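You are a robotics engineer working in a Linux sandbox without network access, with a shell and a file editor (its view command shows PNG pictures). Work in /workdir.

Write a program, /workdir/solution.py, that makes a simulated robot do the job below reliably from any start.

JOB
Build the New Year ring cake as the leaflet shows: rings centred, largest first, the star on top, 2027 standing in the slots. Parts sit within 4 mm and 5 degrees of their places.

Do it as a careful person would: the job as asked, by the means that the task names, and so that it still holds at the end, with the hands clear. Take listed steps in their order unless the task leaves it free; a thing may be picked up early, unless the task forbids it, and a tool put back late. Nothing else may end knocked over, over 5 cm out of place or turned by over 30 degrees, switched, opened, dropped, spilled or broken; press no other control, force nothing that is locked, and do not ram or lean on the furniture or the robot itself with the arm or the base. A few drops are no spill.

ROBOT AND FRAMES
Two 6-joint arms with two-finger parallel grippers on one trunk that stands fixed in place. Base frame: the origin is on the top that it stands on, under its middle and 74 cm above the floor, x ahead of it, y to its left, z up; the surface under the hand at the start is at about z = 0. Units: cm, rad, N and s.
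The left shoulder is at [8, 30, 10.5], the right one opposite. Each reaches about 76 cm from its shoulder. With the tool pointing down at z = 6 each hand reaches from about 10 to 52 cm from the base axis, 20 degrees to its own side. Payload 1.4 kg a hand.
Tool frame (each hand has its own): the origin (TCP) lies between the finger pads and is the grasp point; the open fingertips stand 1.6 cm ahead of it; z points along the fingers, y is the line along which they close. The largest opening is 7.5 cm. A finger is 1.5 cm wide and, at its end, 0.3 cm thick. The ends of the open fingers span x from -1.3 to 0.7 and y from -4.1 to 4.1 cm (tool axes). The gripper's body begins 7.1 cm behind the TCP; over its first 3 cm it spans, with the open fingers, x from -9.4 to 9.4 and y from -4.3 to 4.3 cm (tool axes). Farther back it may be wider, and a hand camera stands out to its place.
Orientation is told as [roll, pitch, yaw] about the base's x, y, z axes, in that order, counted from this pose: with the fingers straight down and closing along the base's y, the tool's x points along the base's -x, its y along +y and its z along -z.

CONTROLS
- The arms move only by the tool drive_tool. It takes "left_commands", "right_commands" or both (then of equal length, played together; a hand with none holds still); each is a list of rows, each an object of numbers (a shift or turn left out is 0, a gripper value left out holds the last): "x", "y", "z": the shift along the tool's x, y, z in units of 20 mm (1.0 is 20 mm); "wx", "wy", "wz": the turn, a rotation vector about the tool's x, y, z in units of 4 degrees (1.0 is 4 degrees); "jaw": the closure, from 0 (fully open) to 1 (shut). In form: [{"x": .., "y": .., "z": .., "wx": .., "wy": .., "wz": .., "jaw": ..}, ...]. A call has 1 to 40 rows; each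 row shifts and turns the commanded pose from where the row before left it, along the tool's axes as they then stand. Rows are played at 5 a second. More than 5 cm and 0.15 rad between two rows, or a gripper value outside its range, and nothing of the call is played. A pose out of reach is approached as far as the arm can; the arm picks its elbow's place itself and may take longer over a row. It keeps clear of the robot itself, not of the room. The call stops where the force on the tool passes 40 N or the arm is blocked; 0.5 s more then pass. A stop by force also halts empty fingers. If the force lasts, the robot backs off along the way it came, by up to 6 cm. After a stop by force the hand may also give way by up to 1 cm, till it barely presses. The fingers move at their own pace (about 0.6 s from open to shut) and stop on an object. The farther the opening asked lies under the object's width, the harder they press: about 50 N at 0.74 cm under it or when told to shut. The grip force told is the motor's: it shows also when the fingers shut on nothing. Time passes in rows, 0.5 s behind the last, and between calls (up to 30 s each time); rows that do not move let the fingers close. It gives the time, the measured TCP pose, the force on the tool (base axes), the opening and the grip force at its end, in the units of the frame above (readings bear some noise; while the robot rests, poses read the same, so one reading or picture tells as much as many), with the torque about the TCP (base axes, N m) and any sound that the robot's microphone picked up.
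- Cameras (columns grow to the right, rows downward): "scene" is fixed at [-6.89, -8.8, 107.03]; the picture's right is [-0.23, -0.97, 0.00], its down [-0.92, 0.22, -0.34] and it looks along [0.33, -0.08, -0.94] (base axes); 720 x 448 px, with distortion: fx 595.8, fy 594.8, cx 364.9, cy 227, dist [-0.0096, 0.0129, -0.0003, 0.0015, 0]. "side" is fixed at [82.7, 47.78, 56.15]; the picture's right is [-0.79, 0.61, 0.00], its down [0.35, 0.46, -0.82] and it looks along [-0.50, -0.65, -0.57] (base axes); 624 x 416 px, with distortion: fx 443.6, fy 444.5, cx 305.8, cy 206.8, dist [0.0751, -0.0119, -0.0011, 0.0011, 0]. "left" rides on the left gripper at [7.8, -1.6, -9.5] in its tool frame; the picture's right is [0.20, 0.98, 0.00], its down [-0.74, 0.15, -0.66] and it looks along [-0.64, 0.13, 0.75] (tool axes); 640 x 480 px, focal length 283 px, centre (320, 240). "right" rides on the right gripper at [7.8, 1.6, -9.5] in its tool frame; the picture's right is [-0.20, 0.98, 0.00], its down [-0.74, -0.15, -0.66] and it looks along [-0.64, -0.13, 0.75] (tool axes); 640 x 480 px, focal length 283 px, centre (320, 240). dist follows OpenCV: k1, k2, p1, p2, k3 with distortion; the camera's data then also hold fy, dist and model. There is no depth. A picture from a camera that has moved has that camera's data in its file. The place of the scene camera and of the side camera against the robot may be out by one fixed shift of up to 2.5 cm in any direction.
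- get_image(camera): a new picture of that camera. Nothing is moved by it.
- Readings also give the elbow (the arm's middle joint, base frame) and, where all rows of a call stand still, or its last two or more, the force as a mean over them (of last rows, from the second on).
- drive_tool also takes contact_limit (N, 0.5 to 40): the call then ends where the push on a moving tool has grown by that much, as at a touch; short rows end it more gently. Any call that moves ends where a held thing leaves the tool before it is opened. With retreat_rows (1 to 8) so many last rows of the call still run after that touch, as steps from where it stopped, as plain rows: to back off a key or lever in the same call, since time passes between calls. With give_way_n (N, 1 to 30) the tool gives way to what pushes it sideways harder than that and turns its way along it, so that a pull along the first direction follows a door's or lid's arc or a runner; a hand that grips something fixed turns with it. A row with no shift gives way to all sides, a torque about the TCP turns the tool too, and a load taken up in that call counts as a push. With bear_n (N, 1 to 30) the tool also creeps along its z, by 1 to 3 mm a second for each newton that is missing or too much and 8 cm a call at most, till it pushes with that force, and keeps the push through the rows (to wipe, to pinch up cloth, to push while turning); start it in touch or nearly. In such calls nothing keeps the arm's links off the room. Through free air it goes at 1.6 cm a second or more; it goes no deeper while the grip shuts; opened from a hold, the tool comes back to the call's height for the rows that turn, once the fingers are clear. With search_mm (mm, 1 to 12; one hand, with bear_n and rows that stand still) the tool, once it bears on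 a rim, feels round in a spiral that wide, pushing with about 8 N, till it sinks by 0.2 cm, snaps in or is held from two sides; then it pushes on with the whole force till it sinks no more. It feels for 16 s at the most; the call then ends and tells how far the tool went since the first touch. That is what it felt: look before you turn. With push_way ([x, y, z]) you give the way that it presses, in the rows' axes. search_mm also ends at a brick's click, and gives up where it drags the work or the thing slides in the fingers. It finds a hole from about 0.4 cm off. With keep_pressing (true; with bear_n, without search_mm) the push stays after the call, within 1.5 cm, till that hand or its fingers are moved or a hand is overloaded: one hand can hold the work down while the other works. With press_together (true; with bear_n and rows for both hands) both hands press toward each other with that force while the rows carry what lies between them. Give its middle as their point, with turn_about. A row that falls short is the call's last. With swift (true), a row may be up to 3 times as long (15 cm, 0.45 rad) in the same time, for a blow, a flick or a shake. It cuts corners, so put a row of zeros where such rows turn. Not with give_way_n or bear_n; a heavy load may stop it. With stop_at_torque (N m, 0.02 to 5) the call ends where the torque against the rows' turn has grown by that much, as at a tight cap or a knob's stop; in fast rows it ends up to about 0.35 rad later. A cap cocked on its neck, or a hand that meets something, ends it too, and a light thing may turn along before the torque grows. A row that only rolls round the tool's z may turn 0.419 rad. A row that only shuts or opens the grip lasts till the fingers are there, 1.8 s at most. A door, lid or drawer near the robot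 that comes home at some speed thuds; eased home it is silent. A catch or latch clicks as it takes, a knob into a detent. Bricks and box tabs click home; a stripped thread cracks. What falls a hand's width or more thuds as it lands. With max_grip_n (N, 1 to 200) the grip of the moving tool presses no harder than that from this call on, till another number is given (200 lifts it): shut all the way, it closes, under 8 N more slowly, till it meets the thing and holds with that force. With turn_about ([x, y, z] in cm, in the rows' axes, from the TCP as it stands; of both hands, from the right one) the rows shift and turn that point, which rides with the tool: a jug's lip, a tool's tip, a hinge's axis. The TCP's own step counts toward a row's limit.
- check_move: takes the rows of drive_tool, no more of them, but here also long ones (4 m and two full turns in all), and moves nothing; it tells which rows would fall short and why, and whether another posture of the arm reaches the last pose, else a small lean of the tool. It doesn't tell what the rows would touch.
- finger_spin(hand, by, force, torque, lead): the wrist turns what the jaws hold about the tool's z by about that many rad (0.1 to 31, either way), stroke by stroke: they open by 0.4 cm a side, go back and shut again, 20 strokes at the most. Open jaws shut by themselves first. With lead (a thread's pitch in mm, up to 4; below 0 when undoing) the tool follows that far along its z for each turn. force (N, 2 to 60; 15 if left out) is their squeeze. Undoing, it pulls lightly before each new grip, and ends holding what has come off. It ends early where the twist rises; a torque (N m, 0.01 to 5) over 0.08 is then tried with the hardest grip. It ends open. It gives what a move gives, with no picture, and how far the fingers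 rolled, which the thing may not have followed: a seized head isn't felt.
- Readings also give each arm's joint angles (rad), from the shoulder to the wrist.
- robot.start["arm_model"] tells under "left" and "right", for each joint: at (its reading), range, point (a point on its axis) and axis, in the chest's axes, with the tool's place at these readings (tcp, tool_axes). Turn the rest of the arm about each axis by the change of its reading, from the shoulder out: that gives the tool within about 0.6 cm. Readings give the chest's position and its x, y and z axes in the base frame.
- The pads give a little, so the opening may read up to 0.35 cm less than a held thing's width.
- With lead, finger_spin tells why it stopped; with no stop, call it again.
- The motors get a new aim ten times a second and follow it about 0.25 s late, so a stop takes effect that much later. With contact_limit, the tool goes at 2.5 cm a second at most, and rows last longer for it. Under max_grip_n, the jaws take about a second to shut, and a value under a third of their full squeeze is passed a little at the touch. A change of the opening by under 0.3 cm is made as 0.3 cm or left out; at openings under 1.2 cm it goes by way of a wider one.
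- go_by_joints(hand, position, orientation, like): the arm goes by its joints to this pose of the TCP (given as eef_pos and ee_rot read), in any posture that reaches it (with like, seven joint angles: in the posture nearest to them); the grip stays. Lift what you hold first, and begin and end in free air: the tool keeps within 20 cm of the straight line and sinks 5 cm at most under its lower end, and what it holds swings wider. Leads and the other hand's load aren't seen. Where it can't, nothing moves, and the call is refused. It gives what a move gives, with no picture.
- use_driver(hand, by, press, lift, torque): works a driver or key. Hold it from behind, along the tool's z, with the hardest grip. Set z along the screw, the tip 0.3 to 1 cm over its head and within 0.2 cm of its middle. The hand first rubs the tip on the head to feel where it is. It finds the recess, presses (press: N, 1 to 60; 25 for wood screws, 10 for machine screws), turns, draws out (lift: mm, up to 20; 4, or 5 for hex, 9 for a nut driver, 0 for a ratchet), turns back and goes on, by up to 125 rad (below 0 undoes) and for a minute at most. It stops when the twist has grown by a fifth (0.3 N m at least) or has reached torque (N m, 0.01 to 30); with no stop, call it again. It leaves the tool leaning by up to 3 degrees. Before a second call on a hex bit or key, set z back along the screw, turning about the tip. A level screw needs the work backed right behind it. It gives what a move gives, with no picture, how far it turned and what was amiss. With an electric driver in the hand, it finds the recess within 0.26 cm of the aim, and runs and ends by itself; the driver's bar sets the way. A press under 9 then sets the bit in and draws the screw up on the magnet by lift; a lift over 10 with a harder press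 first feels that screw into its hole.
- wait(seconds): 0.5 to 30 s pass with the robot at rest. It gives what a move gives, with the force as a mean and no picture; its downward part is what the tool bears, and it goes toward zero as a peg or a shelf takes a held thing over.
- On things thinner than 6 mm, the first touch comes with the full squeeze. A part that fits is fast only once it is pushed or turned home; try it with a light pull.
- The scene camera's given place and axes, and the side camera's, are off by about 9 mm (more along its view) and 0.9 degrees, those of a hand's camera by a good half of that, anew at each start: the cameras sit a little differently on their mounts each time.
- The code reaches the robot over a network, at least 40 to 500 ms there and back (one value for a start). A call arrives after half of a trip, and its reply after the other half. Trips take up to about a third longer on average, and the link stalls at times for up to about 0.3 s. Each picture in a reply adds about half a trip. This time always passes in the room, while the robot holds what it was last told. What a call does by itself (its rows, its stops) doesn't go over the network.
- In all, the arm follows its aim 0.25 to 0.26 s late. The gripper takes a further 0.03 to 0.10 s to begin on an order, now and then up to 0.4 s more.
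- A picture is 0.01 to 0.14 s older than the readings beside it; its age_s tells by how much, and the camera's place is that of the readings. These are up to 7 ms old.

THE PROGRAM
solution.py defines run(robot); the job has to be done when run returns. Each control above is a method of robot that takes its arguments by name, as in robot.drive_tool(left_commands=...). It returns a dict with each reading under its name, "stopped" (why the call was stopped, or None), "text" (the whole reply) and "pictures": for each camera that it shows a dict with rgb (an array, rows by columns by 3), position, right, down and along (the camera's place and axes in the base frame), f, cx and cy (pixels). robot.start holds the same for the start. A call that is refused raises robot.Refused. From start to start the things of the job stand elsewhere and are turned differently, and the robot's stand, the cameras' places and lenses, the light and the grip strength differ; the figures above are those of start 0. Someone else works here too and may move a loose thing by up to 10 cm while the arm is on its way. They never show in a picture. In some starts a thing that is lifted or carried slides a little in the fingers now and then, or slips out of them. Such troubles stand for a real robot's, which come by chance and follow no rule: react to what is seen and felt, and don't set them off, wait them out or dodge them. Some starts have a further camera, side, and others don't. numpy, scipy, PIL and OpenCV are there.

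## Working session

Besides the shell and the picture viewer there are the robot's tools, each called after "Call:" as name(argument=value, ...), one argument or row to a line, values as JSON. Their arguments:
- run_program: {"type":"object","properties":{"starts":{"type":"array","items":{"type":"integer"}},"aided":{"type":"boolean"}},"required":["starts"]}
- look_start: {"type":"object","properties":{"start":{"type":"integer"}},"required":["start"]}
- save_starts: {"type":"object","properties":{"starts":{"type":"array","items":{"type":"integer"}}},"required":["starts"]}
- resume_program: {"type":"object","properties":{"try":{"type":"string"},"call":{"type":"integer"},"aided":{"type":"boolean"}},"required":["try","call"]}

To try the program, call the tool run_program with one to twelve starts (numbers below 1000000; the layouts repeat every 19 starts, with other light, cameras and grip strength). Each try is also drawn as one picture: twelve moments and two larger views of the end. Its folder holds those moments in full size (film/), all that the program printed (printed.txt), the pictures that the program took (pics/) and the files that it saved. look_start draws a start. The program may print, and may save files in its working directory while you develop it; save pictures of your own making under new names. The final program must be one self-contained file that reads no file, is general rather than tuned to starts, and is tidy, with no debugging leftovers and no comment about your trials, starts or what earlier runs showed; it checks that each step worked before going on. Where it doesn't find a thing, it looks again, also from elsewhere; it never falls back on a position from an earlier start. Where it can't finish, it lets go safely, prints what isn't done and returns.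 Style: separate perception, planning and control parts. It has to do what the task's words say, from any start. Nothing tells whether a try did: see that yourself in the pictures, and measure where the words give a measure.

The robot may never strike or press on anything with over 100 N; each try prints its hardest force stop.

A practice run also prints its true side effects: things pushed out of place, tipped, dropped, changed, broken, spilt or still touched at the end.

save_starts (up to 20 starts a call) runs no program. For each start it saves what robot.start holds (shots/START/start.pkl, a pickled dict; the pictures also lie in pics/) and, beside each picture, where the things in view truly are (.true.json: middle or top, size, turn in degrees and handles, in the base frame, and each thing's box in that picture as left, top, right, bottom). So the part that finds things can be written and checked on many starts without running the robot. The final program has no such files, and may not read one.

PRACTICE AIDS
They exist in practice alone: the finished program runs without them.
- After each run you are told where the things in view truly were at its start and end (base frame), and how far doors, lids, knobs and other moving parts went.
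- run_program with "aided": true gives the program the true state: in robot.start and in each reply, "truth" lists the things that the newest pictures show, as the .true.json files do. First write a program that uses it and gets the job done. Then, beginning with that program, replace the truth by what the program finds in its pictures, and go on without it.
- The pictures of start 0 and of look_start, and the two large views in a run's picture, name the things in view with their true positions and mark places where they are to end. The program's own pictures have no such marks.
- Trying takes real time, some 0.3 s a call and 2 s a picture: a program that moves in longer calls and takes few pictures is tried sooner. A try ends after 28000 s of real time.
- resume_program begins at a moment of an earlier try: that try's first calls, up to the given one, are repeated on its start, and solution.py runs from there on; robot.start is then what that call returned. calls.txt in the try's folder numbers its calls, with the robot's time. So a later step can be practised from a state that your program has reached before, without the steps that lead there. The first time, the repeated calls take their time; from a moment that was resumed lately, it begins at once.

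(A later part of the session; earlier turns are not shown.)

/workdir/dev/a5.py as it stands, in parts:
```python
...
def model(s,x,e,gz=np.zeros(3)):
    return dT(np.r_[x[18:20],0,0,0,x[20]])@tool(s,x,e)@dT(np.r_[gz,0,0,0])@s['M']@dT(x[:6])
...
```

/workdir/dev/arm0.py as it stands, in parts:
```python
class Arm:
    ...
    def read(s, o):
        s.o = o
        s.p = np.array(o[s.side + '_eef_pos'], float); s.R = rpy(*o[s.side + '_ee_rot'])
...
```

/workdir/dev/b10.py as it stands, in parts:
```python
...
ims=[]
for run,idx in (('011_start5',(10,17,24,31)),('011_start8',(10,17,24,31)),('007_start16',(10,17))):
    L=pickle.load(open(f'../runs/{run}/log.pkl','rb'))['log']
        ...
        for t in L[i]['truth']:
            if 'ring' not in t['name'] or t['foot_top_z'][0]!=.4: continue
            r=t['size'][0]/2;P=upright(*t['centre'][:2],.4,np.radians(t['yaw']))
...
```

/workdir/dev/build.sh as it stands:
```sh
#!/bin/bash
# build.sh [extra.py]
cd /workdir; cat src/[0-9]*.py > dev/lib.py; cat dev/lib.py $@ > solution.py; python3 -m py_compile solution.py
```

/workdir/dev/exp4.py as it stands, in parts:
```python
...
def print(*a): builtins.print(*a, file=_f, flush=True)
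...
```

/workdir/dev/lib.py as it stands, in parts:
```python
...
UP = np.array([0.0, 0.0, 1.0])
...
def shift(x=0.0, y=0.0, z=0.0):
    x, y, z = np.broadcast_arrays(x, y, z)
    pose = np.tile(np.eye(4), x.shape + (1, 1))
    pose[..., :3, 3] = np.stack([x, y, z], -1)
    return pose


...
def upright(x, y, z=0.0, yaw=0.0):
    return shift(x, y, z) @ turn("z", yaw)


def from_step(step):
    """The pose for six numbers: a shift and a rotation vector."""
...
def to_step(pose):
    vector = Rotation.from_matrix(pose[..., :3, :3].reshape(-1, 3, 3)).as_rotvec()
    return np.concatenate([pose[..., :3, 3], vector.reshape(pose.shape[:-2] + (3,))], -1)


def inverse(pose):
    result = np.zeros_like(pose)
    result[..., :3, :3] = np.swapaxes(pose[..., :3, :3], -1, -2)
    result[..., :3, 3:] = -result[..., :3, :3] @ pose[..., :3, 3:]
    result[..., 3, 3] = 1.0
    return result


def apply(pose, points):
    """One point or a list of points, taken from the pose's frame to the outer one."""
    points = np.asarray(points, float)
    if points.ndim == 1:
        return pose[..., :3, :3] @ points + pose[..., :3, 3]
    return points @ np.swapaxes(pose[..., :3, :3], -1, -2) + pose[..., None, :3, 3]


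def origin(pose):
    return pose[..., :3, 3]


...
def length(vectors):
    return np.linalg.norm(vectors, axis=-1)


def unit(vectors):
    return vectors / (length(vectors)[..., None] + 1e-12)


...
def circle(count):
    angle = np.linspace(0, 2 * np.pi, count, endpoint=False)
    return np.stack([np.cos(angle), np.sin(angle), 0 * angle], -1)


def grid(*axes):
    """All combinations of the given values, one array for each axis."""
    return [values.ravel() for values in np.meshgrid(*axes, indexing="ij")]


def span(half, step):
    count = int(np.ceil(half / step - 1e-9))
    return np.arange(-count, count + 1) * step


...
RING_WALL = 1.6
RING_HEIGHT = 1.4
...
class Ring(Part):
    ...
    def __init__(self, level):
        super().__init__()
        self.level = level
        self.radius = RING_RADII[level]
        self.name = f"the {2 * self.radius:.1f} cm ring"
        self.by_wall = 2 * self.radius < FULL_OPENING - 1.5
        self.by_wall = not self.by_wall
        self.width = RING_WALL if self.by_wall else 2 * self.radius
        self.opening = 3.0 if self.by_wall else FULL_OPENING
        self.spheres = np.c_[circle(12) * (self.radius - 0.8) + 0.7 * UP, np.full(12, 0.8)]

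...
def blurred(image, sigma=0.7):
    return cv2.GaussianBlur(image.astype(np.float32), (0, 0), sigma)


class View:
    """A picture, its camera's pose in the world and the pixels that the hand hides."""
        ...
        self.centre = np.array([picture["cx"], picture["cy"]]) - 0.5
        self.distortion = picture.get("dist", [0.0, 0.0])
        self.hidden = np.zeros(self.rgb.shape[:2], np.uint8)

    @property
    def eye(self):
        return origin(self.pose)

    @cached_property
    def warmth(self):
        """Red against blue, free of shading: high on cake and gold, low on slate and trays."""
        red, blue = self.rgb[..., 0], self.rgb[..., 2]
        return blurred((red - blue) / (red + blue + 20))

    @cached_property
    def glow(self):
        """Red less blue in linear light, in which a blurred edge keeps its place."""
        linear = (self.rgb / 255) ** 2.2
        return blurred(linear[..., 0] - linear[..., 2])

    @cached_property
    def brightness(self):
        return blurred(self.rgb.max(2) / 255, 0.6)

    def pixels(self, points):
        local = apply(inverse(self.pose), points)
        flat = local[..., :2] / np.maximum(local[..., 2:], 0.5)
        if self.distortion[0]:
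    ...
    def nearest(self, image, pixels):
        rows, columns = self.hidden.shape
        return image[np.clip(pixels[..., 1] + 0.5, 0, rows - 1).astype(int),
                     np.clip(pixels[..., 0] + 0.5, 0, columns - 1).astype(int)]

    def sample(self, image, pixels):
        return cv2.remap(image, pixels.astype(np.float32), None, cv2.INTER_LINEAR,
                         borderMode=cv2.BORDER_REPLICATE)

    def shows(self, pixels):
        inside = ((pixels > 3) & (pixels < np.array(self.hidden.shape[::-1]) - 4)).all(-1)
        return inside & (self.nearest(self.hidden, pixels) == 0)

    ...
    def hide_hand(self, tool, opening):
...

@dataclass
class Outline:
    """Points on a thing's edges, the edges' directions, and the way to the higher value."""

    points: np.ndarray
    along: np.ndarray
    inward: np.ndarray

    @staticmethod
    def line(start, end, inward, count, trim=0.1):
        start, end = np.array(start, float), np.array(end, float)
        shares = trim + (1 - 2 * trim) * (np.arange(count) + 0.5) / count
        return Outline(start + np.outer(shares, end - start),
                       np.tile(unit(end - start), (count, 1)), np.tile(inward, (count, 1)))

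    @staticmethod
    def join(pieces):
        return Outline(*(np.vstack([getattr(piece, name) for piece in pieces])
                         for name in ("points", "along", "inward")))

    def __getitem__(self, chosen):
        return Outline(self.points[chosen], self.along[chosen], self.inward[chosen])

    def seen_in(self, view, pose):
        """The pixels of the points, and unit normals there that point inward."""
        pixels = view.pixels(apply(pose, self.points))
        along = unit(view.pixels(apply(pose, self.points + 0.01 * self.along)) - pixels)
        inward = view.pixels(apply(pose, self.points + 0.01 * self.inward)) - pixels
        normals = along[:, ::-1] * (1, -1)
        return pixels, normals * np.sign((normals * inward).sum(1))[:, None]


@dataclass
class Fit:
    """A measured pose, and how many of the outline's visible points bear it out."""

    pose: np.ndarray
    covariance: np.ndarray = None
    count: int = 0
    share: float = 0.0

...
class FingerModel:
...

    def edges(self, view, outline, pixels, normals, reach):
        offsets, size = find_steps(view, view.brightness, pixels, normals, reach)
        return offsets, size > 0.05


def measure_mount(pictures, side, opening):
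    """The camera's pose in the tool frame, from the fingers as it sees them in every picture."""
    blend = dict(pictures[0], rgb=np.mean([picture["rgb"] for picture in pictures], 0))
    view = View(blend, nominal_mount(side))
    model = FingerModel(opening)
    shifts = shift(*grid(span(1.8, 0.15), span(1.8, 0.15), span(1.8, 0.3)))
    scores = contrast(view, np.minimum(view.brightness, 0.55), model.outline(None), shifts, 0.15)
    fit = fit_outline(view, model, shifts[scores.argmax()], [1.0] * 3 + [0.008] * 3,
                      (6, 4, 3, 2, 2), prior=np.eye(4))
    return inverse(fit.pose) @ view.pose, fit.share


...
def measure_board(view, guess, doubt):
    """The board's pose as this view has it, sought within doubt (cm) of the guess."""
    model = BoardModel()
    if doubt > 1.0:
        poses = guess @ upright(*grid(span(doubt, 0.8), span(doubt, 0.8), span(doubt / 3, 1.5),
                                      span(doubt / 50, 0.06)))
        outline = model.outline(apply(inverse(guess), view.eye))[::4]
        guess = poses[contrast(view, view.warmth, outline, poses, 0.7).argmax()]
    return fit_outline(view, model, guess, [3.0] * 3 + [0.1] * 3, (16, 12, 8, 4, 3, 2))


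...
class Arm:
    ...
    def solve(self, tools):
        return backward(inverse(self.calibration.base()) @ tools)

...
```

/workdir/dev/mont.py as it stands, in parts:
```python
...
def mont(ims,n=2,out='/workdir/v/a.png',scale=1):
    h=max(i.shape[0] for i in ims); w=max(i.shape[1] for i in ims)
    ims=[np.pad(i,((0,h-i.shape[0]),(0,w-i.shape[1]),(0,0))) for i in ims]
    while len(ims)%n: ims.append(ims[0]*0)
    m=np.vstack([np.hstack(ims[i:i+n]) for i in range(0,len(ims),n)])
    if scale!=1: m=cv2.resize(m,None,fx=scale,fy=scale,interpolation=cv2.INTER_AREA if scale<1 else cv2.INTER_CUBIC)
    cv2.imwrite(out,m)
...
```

View /workdir/v/a.png

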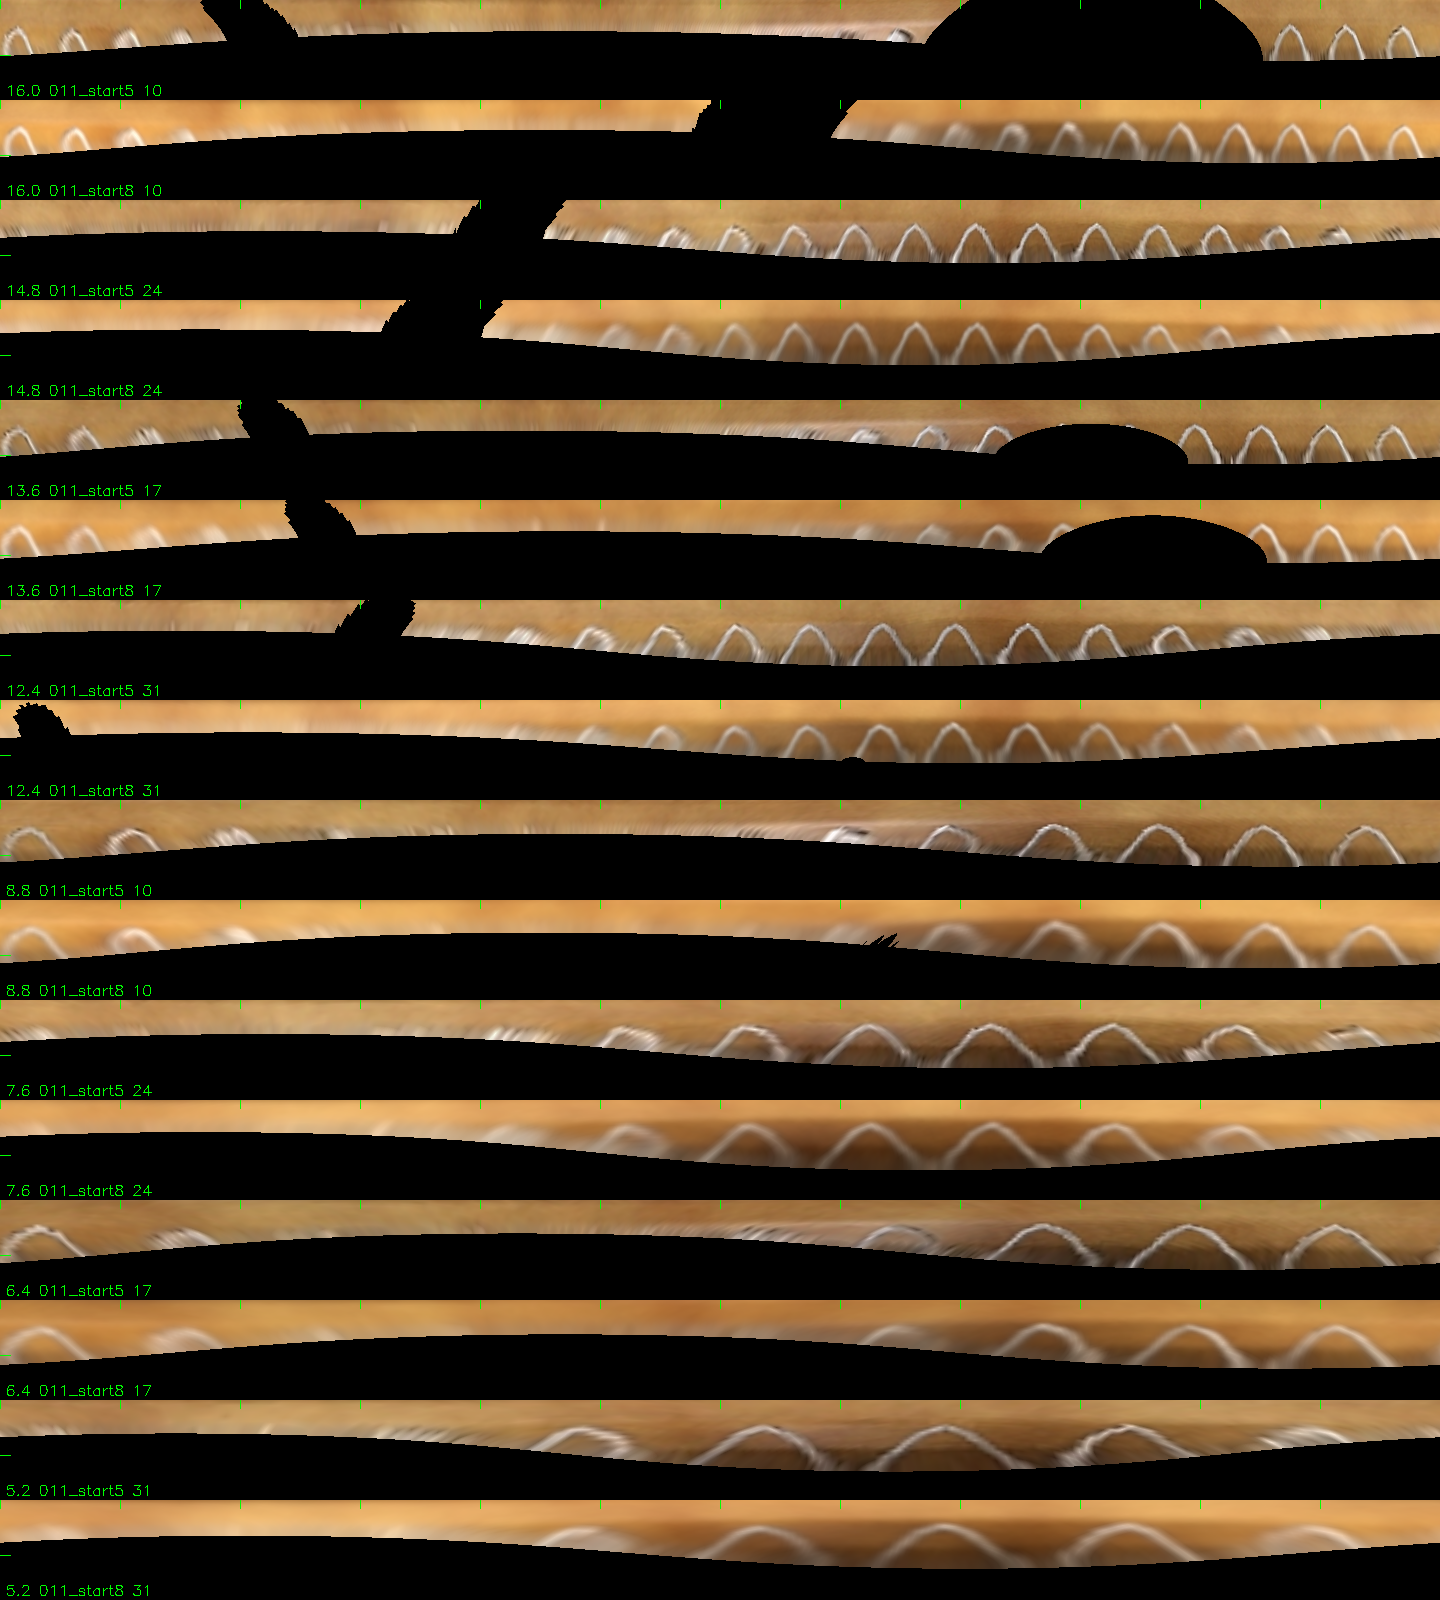

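```bash
cd /workdir && python3 - <<'E'
s=open('src/40_view.py').read()
head=s[:s.index('@dataclass\nclass Outline')]
head=head.replace('''    @cached_property
    def brightness(self):''','''    @cached_property
    def hue(self):
        """Red against green and green against blue, as logarithms."""
        levels = np.log(blurred(self.rgb) + 6)
        return levels[..., :2] - levels[..., 1:]

    @cached_property
    def blue(self):
        return np.log(blurred(self.rgb[..., 2], 0.6) + 20)

    @cached_property
    def brightness(self):''')
open('src/40_view.py','w').write(head+'''@dataclass
class Outline:
    """Points on a thing's edges, the edges' directions, the way inward and each edge's kind."""

    points: np.ndarray
    along: np.ndarray
    inward: np.ndarray
    kind: np.ndarray = 0

    def __post_init__(self):
        self.kind = np.broadcast_to(self.kind, len(self.points))

    @staticmethod
    def line(start, end, inward, count, trim=0.1, kind=0):
        start, end = np.array(start, float), np.array(end, float)
        shares = trim + (1 - 2 * trim) * (np.arange(count) + 0.5) / count
        return Outline(start + np.outer(shares, end - start),
                       np.tile(unit(end - start), (count, 1)), np.tile(inward, (count, 1)), kind)

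    @staticmethod
    def join(pieces):
        return Outline(*map(np.concatenate, zip(*(vars(piece).values() for piece in pieces))))

    def __getitem__(self, chosen):
        return Outline(*(values[chosen] for values in vars(self).values()))

    def seen_in(self, view, pose):
        """The pixels of the points, and unit normals there that point inward."""
        pixels = view.pixels(apply(pose, self.points))
        along = unit(view.pixels(apply(pose, self.points + 0.01 * self.along)) - pixels)
        inward = view.pixels(apply(pose, self.points + 0.01 * self.inward)) - pixels
        normals = along[:, ::-1] * (1, -1)
        return pixels, normals * np.where((normals * inward).sum(1) < 0, -1, 1)[:, None]


def outline_in(view, model, pose):
    """What the view shows of a model's outline."""
    outline = model.outline(apply(np.linalg.inv(pose), view.eye))
    return outline[view.shows(view.pixels(apply(pose, outline.points)))]


@dataclass
class Fit:
    """A measured pose, and how many of the outline's visible points bear it out."""

    pose: np.ndarray
    values: np.ndarray
    covariance: np.ndarray = None
    count: int = 0
    share: float = 0.0


def scan(view, image, pixels, normals, reach, margin):
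    """The image along each normal, in half pixels, out to reach and a margin more."""
    offsets = np.arange(-reach - margin, reach + margin + 0.01, 0.5)
    return view.sample(image, pixels[:, None] + normals[:, None] * offsets[:, None])


def find_peaks(values):
    """For each scan, the offset (px) of its peak from its middle, and the peak's height."""
    best = values.argmax(1)
    inner = np.clip(best, 1, values.shape[1] - 2)
    before, peak, after = (values[np.arange(len(best)), inner + k] for k in (-1, 0, 1))
    fraction = np.clip(0.5 * (before - after) / np.minimum(before - 2 * peak + after, -1e-9), -1, 1)
    return (inner + fraction - (values.shape[1] - 1) / 2) / 2, np.where(best == inner, peak, 0.0)


def find_steps(view, image, pixels, normals, reach):
    profile = scan(view, image, pixels, normals, reach, 1)
    return find_peaks(profile[:, 4:] - profile[:, :-4])


def around(pose):
    return lambda values: pose @ from_step(values)


def fit_outline(view, model, place, spread, reaches, values=None):
    """Moves a model till its outline lies on the picture's edges.

    place gives the model's pose for some values, which are expected within spread of zero.
    reaches are the distances (px) within which edges are sought, round by round.
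    """
    spread = np.asarray(spread, float)
    values = np.zeros(len(spread)) if values is None else values
    stiffness = np.diag(spread ** -2)
    for reach in reaches:
        pose = place(values)
        outline = outline_in(view, model, pose)
        if len(outline.points) < 8:
            return Fit(pose, values)
        pixels, normals = outline.seen_in(view, pose)
        offsets, found = model.edges(view, pose, outline, pixels, normals, reach)
        targets = pixels + normals * offsets[:, None]
        scale = max(model.roughness, reach / 5)
        for _ in range(4):
            poses = place(values + 1e-4 * np.eye(len(values) + 1, len(values), -1))
            errors = ((targets - view.pixels(apply(poses, outline.points))) * normals).sum(-1)
            error, slope = errors[0], (errors[0] - errors[1:]) / 1e-4
            weighted = slope * found / (1 + (error / scale) ** 2) / (2 * scale) ** 2
            information = weighted @ slope.T + stiffness
            values = values + np.linalg.solve(information, weighted @ error - stiffness @ values)
    agreeing = found & (np.abs(error) < 2 * model.roughness)
    return Fit(place(values), values, np.linalg.inv(information), agreeing.sum(), agreeing.mean())


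def mean_shown(view, pixels, values):
    """The mean over the points in view; at least half of all points count."""
    shown = view.shows(pixels)
    return (values * shown).sum(-1) / np.maximum(shown.sum(-1), 0.5 * shown.shape[-1] + 1e-9)


def contrast(view, image, outline, poses, depth):
    """For each pose, the mean rise of the image across the outline."""
    inner, outer = (view.pixels(apply(poses, outline.points + sign * depth * outline.inward))
                    for sign in (1, -1))
    rise = view.nearest(image, inner) - view.nearest(image, outer)
    return mean_shown(view, inner, rise * view.shows(outer))


''')
s=open('src/42_board.py').read()
s=s.replace('def edges(self, view, outline,','def edges(self, view, pose, outline,')
s=s.replace('''    shifts = shift(*grid(span(1.8, 0.15), span(1.8, 0.15), span(1.8, 0.3)))
    scores = contrast(view, np.minimum(view.brightness, 0.55), model.outline(None), shifts, 0.15)
    fit = fit_outline(view, model, shifts[scores.argmax()], [1.0] * 3 + [0.008] * 3,
                      (6, 4, 3, 2, 2), prior=np.eye(4))''','''    shifts = shift(*grid(span(1.8, 0.15), span(1.8, 0.15), span(1.8, 0.3)))
    scores = contrast(view, np.minimum(view.brightness, 0.55), model.outline(None), shifts, 0.15)
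    fit = fit_outline(view, model, from_step, [1.0] * 3 + [0.008] * 3, (6, 4, 3, 2, 2),
                      to_step(shifts[scores.argmax()]))''')
s=s.replace('fit_outline(view, model, guess, [3.0]','fit_outline(view, model, around(guess), [3.0]')
open('src/42_board.py','w').write(s)
s=open('src/60_plan.py').read().replace('around','room')
open('src/60_plan.py','w').write(s)
E
cat > src/44_ring.py <<'E'
# ======================================================================================
# Perception: rings
# ======================================================================================

SILHOUETTE, ICING = 0, 1
DOUGH_HUE = np.array([0.34, 0.62])


def likeness(hues, hue):
    """1 for the given hue, falling to 0 for others."""
    return np.exp(-0.5 * (((hues - hue) / (0.11, 0.2)) ** 2).sum(-1))


class RingModel:
    """The inner and outer silhouette of a ring, and the wave of icing round its outside."""

    roughness = 0.6
    SECTION = circle(96)[:, :2] * (0.78, 0.8) + (-0.77, 0.7)
    WAVE = np.array([[-0.05, -0.1, -0.15], [0.8, 0.55, 0.0]])

    def __init__(self, ring):
        self.radius = ring.radius
        self.waves = ring.waves
        self.radial = circle(int(30 + 9 * ring.radius))
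        self.crest = self.radial * ring.middle + RING_HEIGHT * UP

    def silhouette(self, eye):
        section = self.SECTION + (self.radius, 0)
        radius, height = section.T
        bearing = np.arctan2(radius - (self.radial @ eye)[:, None], eye[2] - height)
        pieces = []
        for sign in (1, -1):
            touched = section[(sign * bearing).argmax(1)]
            points = self.radial * touched[:, :1] + UP * touched[:, 1:]
            along = unit(np.roll(points, -1, 0) - np.roll(points, 1, 0))
            slope = sign * (sign * bearing).max(1)[:, None]
            inward = -sign * (self.radial * np.cos(slope) + UP * np.sin(slope))
            pieces.append(Outline(points, along, inward, SILHOUETTE))
        return Outline.join(pieces)

    def icing(self, eye):
        radial = circle(8 * self.waves)
        swell = np.sin(np.arange(len(radial)) * np.pi / 4)
        offset, height = self.WAVE @ np.stack([swell ** 0, swell, swell ** 2])
        corners = radial * (self.radius + offset)[:, None] + np.outer(height, UP)
        points = (corners + np.roll(corners, -1, 0)) / 2
        along = unit(np.roll(corners, -1, 0) - corners)
        outward = unit(points - radial * (self.radius - 0.77) - 0.7 * UP)
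        wave = Outline(points, along, np.cross(along, outward), ICING)
        return wave[(outward * unit(eye - points)).sum(1) > 0.25]

    def outline(self, eye):
        return Outline.join([self.silhouette(eye), self.icing(eye)])

    def edges(self, view, pose, outline, pixels, normals, reach):
        crest = view.pixels(apply(pose, self.crest))
        hues = view.nearest(view.hue, crest)[view.shows(crest)]
        hues = np.vstack([hues[likeness(hues, DOUGH_HUE) > 0.2], DOUGH_HUE])
        dough = np.sqrt(likeness(scan(view, view.hue, pixels, normals, reach, 1),
                                 np.median(hues, 0)))
        offsets, rise = find_peaks(dough[:, 4:] - dough[:, :-4])
        blue = scan(view, view.blue, pixels, normals, reach, 3)
        lines, height = find_peaks(blue[:, 6:-6] - np.maximum(blue[:, :-12], blue[:, 12:]))
        icing = outline.kind == ICING
        return np.where(icing, lines, offsets), np.where(icing, height > 0.12, rise > 0.15)
E
python3 - <<'E'
s=open('/workdir/src/30_parts.py').read()
s=s.replace('''        self.name = f"the {2''','''        self.middle = self.radius - RING_WALL / 2
        self.waves = 26 - 2 * level
        self.name = f"the {2''')
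open('/workdir/src/30_parts.py','w').write(s)
E
cat > dev/b4.py <<'E'
from lib import *
import pickle
from mont import mont
np.set_printoptions(precision=2,suppress=True,linewidth=170)
def view_of(e):
    v=View(e['pic'],e['cam']);v.hide_hand(e['tool'],e['opening']);return v
def load(run): return pickle.load(open(f'/workdir/runs/{run}/log.pkl','rb'))['log']
def ring_of(t): return Ring(int(round((16-t['size'][0])/1.2)))
def draw(v,model,pose,im=None,k=2,col=None):
    if im is None: im=cv2.resize(v.rgb[:,:,::-1].astype('u1'),None,fx=k,fy=k,interpolation=cv2.INTER_CUBIC)
    o=outline_in(v,model,pose)
    if len(o.points)==0: return im
    px,n=o.seen_in(v,pose);d,f=model.edges(v,pose,o,px,n,2);ok=f&(np.abs(d)<2*model.roughness)
    for p,s in zip(px,ok):
        cv2.circle(im,tuple(((p+.5)*k-.5).round().astype(int).tolist()),1,col or ((0,255,0) if s else (255,0,255)),-1)
    return im
E
dev/build.sh; cd dev; cat > b11.py <<'E'
from b4 import *
obs=[]
for run,idx in (('011_start5',(10,17,24,31)),('011_start8',(10,17,24,31)),('007_start16',(10,11,17,18)),('012_start5',(10,12,14,16,18,21,23)),('013_start5',(10,16,18,24,26))):
    L=load(run)
    for i in idx:
        v=view_of(L[i])
        for t in L[i]['truth']:
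            if 'ring' not in t['name'] or t['tilt']: continue
            r=ring_of(t);P=upright(*t['centre'][:2],t['foot_top_z'][0],np.radians(t['yaw']))
            if length(origin(P)-v.eye)>22 or (r.level>5 and t['foot_top_z'][0]<1): continue
            m=RingModel(r);f=fit_outline(v,m,around(P),[1,1,.5,.02,.02,.05],(12,8,4,3,2))
            if f.count>60: obs.append([v,r,f.pose]);print(run,i,t['size'][0],f.count,round(f.share,2),f.values[:3],np.degrees(f.values[3:]))
def setp(x):
    RingModel.WAVE=x[:6].reshape(2,3);c=circle(96)[:,:2];RingModel.SECTION=np.sign(c)*np.abs(c)**(2/x[9])*x[6:8]+(x[8],.7)
x=np.r_[RingModel.WAVE.ravel(),.78,.8,-.77,2.]
for it in range(4):
    setp(x);M=[]
    for v,r,P in obs:
        m=RingModel(r);eye=apply(inverse(P),v.eye);o=m.outline(eye);px,n=o.seen_in(v,P);d,g=m.edges(v,P,o,px,n,3);g&=v.shows(px)
        allic=m.icing(eye);M.append((g,px+n*d[:,None],n,o))
    def pts(r,eye,o):
        m=RingModel(r);s=m.silhouette(eye).points;ic=o.points[o.kind==1]
        k=np.floor(np.arctan2(ic[:,1],ic[:,0])%(2*np.pi)/(2*np.pi)*8*r.waves).astype(int)
        def c(k):
            u=np.sin(k*np.pi/4);off,h=m.WAVE@np.stack([u**0,u,u**2]);a=k*2*np.pi/8/r.waves
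            return np.stack([(r.radius+off)*np.cos(a),(r.radius+off)*np.sin(a),h],-1)
        return np.vstack([s,(c(k)+c(k+1))/2])
    def res(i,y,p):
        v,r,P=obs[i];g,t,n,o=M[i];return ((v.pixels(apply(P@from_step(p),pts(r,apply(inverse(P),v.eye),o)))-t)*n).sum(1)[g]
    def F(y):
        setp(y);return np.concatenate([np.r_[res(i,y,y[10+6*i:16+6*i]),(obs[i][2]@from_step(y[10+6*i:16+6*i]))[:2,2]/.003] for i in range(len(obs))])
    from scipy.sparse import lil_matrix
    sp=lil_matrix((sum(m[0].sum()+2 for m in M),10+6*len(obs)));k=0
    for i,m in enumerate(M): n=m[0].sum()+2;sp[k:k+n,:10]=1;sp[k:k+n,10+6*i:16+6*i]=1;k+=n
    s=least_squares(F,np.r_[x,np.zeros(6*len(obs))],loss='cauchy',f_scale=.6,max_nfev=12,x_scale='jac',jac_sparsity=sp,diff_step=None);x=s.x[:10]
    for i,o in enumerate(obs): o[2]=o[2]@from_step(s.x[10+6*i:16+6*i])
    print(np.round(x,3).tolist(),np.median(np.abs(s.fun)),np.array([P[2,3] for _,_,P in obs]))
setp(x)
mont([draw(v,RingModel(r),P)[:640] for v,r,P in [obs[k] for k in (0,5,9,-4,-3,-2)]],2,scale=.75)
E
python3 b11.py
```

```text
011_start5 10 16.0 173 0.92 [-0.26 -0.16  0.09] [0.18 0.7  0.75]
011_start5 17 13.6 179 0.9 [ 0.02  0.08 -0.08] [0.09 0.27 0.35]
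011_start5 24 14.8 198 0.86 [ 0.2  -0.17 -0.14] [-0.14 -0.   -0.08]
011_start5 31 12.4 180 0.87 [ 0.15 -0.14 -0.22] [-0.32 -0.12 -0.08]
011_start8 17 13.6 169 0.88 [-0.    0.16  0.07] [0.53 0.92 0.7 ]
011_start8 24 14.8 189 0.83 [ 0.38 -0.19 -0.09] [ 0.15 -0.47 -0.02]
011_start8 31 12.4 175 0.85 [ 0.3  -0.37 -0.2 ] [-0.67 -0.88 -0.52]
007_start16 10 16.0 155 0.82 [-0.3  -0.33  0.12] [0.72 0.29 0.99]
007_start16 11 16.0 127 0.81 [-0.22 -0.23  0.17] [0.62 0.84 0.87]
007_start16 17 14.8 176 0.86 [ 0.36 -0.28 -0.07] [-0.65 -1.18 -0.08]
007_start16 18 14.8 153 0.83 [ 0.21 -0.22 -0.01] [-0.52 -1.42  0.27]
007_start16 18 12.4 74 0.83 [ 0.17 -0.05  0.06] [-0.36 -0.34 -1.38]
012_start5 14 16.0 187 0.85 [-0.13  0.01  0.15] [-0.2   0.28  0.35]
012_start5 16 16.0 198 0.77 [-0.18 -0.08  0.24] [-0.15  0.69  0.26]
012_start5 23 14.8 186 0.88 [ 0.14 -0.08 -0.04] [-0.52 -0.3   0.27]
013_start5 10 16.0 200 0.8 [-0.18 -0.11  0.16] [-0.28  0.83 -0.26]
013_start5 16 16.0 185 0.74 [-0.03 -0.22  0.03] [ 0.45  0.33 -0.04]
013_start5 18 14.8 192 0.8 [ 0.24 -0.25 -0.04] [-0.27 -0.49 -0.14]
013_start5 24 16.0 97 0.38 [-0.06  0.03 -0.2 ] [ 1.04  1.44 -0.79]
013_start5 24 14.8 125 0.53 [-0.14 -0.01 -0.05] [0.04 0.24 0.68]
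013_start5 26 13.6 195 0.87 [-0.2   0.01  0.  ] [ 0.13  0.64 -0.44]
[-0.036, -0.124, -0.17, 0.876, 0.591, 0.029, 0.778, 0.823, -0.773, 2.016] 0.2802441603379416 [0.49 0.32 0.26 0.18 0.47 0.31 0.2  0.52 0.57 0.33 0.39 0.46 0.55 0.63 0.37 0.56 1.22 0.34 1.   2.52 0.4 ]
[-0.025, -0.137, -0.175, 0.915, 0.577, 0.02, 0.779, 0.826, -0.774, 2.024] 0.2697253465837377 [0.49 0.32 0.26 0.18 0.47 0.31 0.2  0.53 0.57 0.33 0.39 0.46 0.56 0.61 0.37 0.55 1.21 0.33 0.98 2.5  0.41]
[-0.016, -0.152, -0.177, 0.949, 0.557, 0.01, 0.78, 0.824, -0.776, 2.031] 0.26132275633336544 [0.5  0.32 0.25 0.17 0.47 0.31 0.2  0.53 0.58 0.33 0.39 0.46 0.55 0.61 0.37 0.55 1.2  0.32 0.98 2.5  0.41]
[-0.011, -0.16, -0.176, 0.965, 0.544, 0.004, 0.78, 0.823, -0.777, 2.042] 0.25492496692018024 [0.5  0.33 0.25 0.17 0.47 0.31 0.21 0.54 0.58 0.34 0.39 0.46 0.55 0.6  0.37 0.55 1.19 0.31 0.98 2.49 0.41]
```

View /workdir/v/a.png

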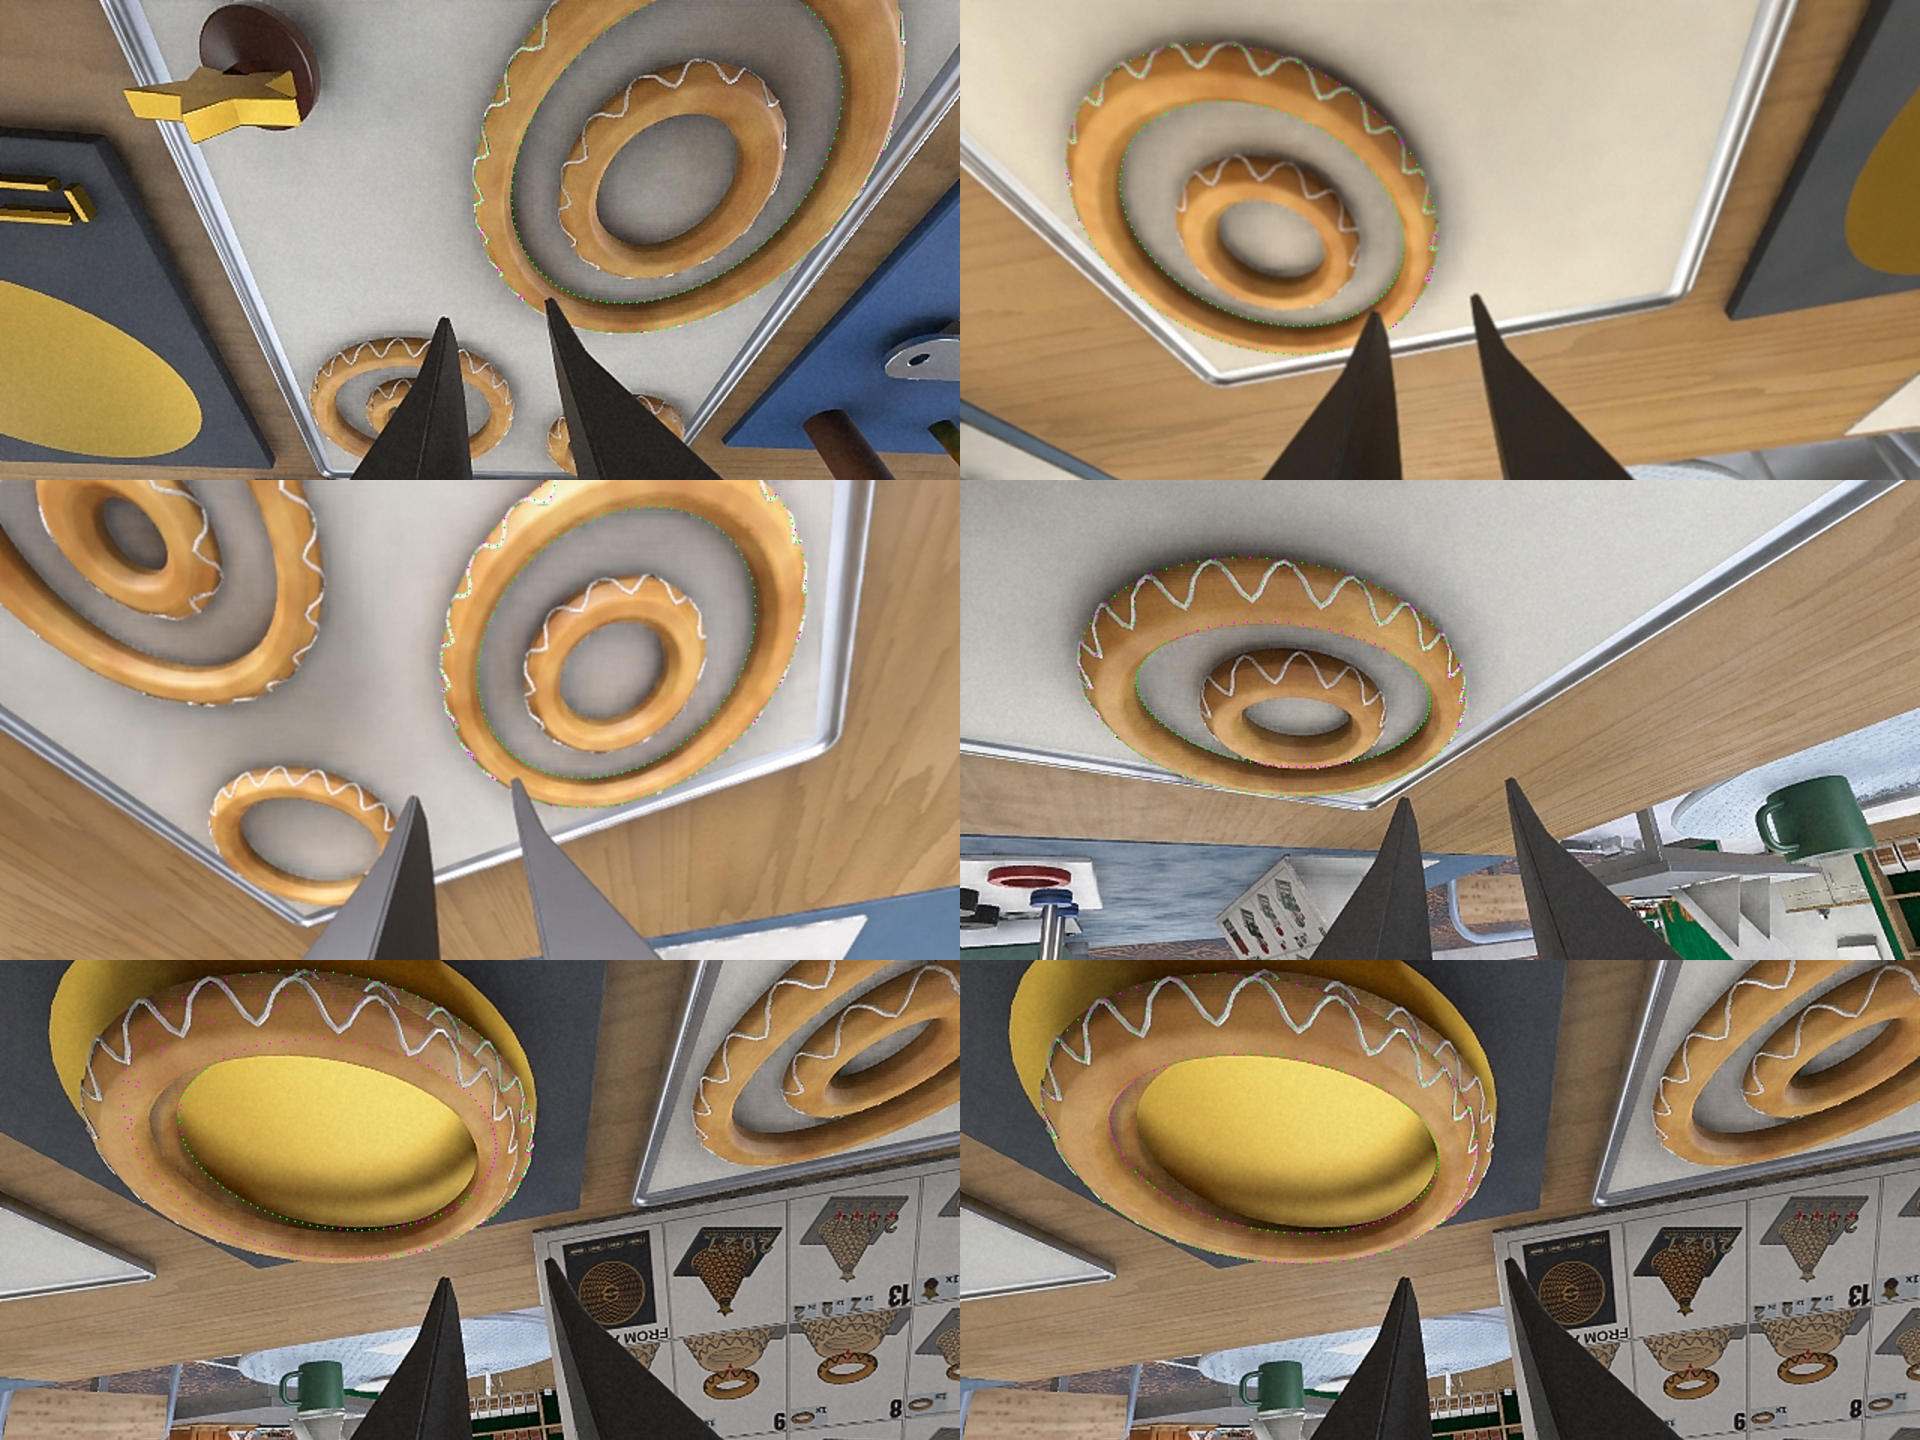

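```bash
cd /workdir/dev && python3 - <<'E'
from b4 import *
L=load('013_start5');M=load('005_start16')
def c(e,x0,y0,x1,y1,k): return cv2.resize(e['pic']['rgb'][y0:y1,x0:x1,::-1],None,fx=k,fy=k,interpolation=cv2.INTER_CUBIC)
mont([c(L[20],0,110,380,280,2.5),c(L[23],0,50,380,280,2.5),c(M[15],130,50,510,280,2.5),c(M[17],130,50,510,280,2.5)],2)
E
```

```text
(no output)
```

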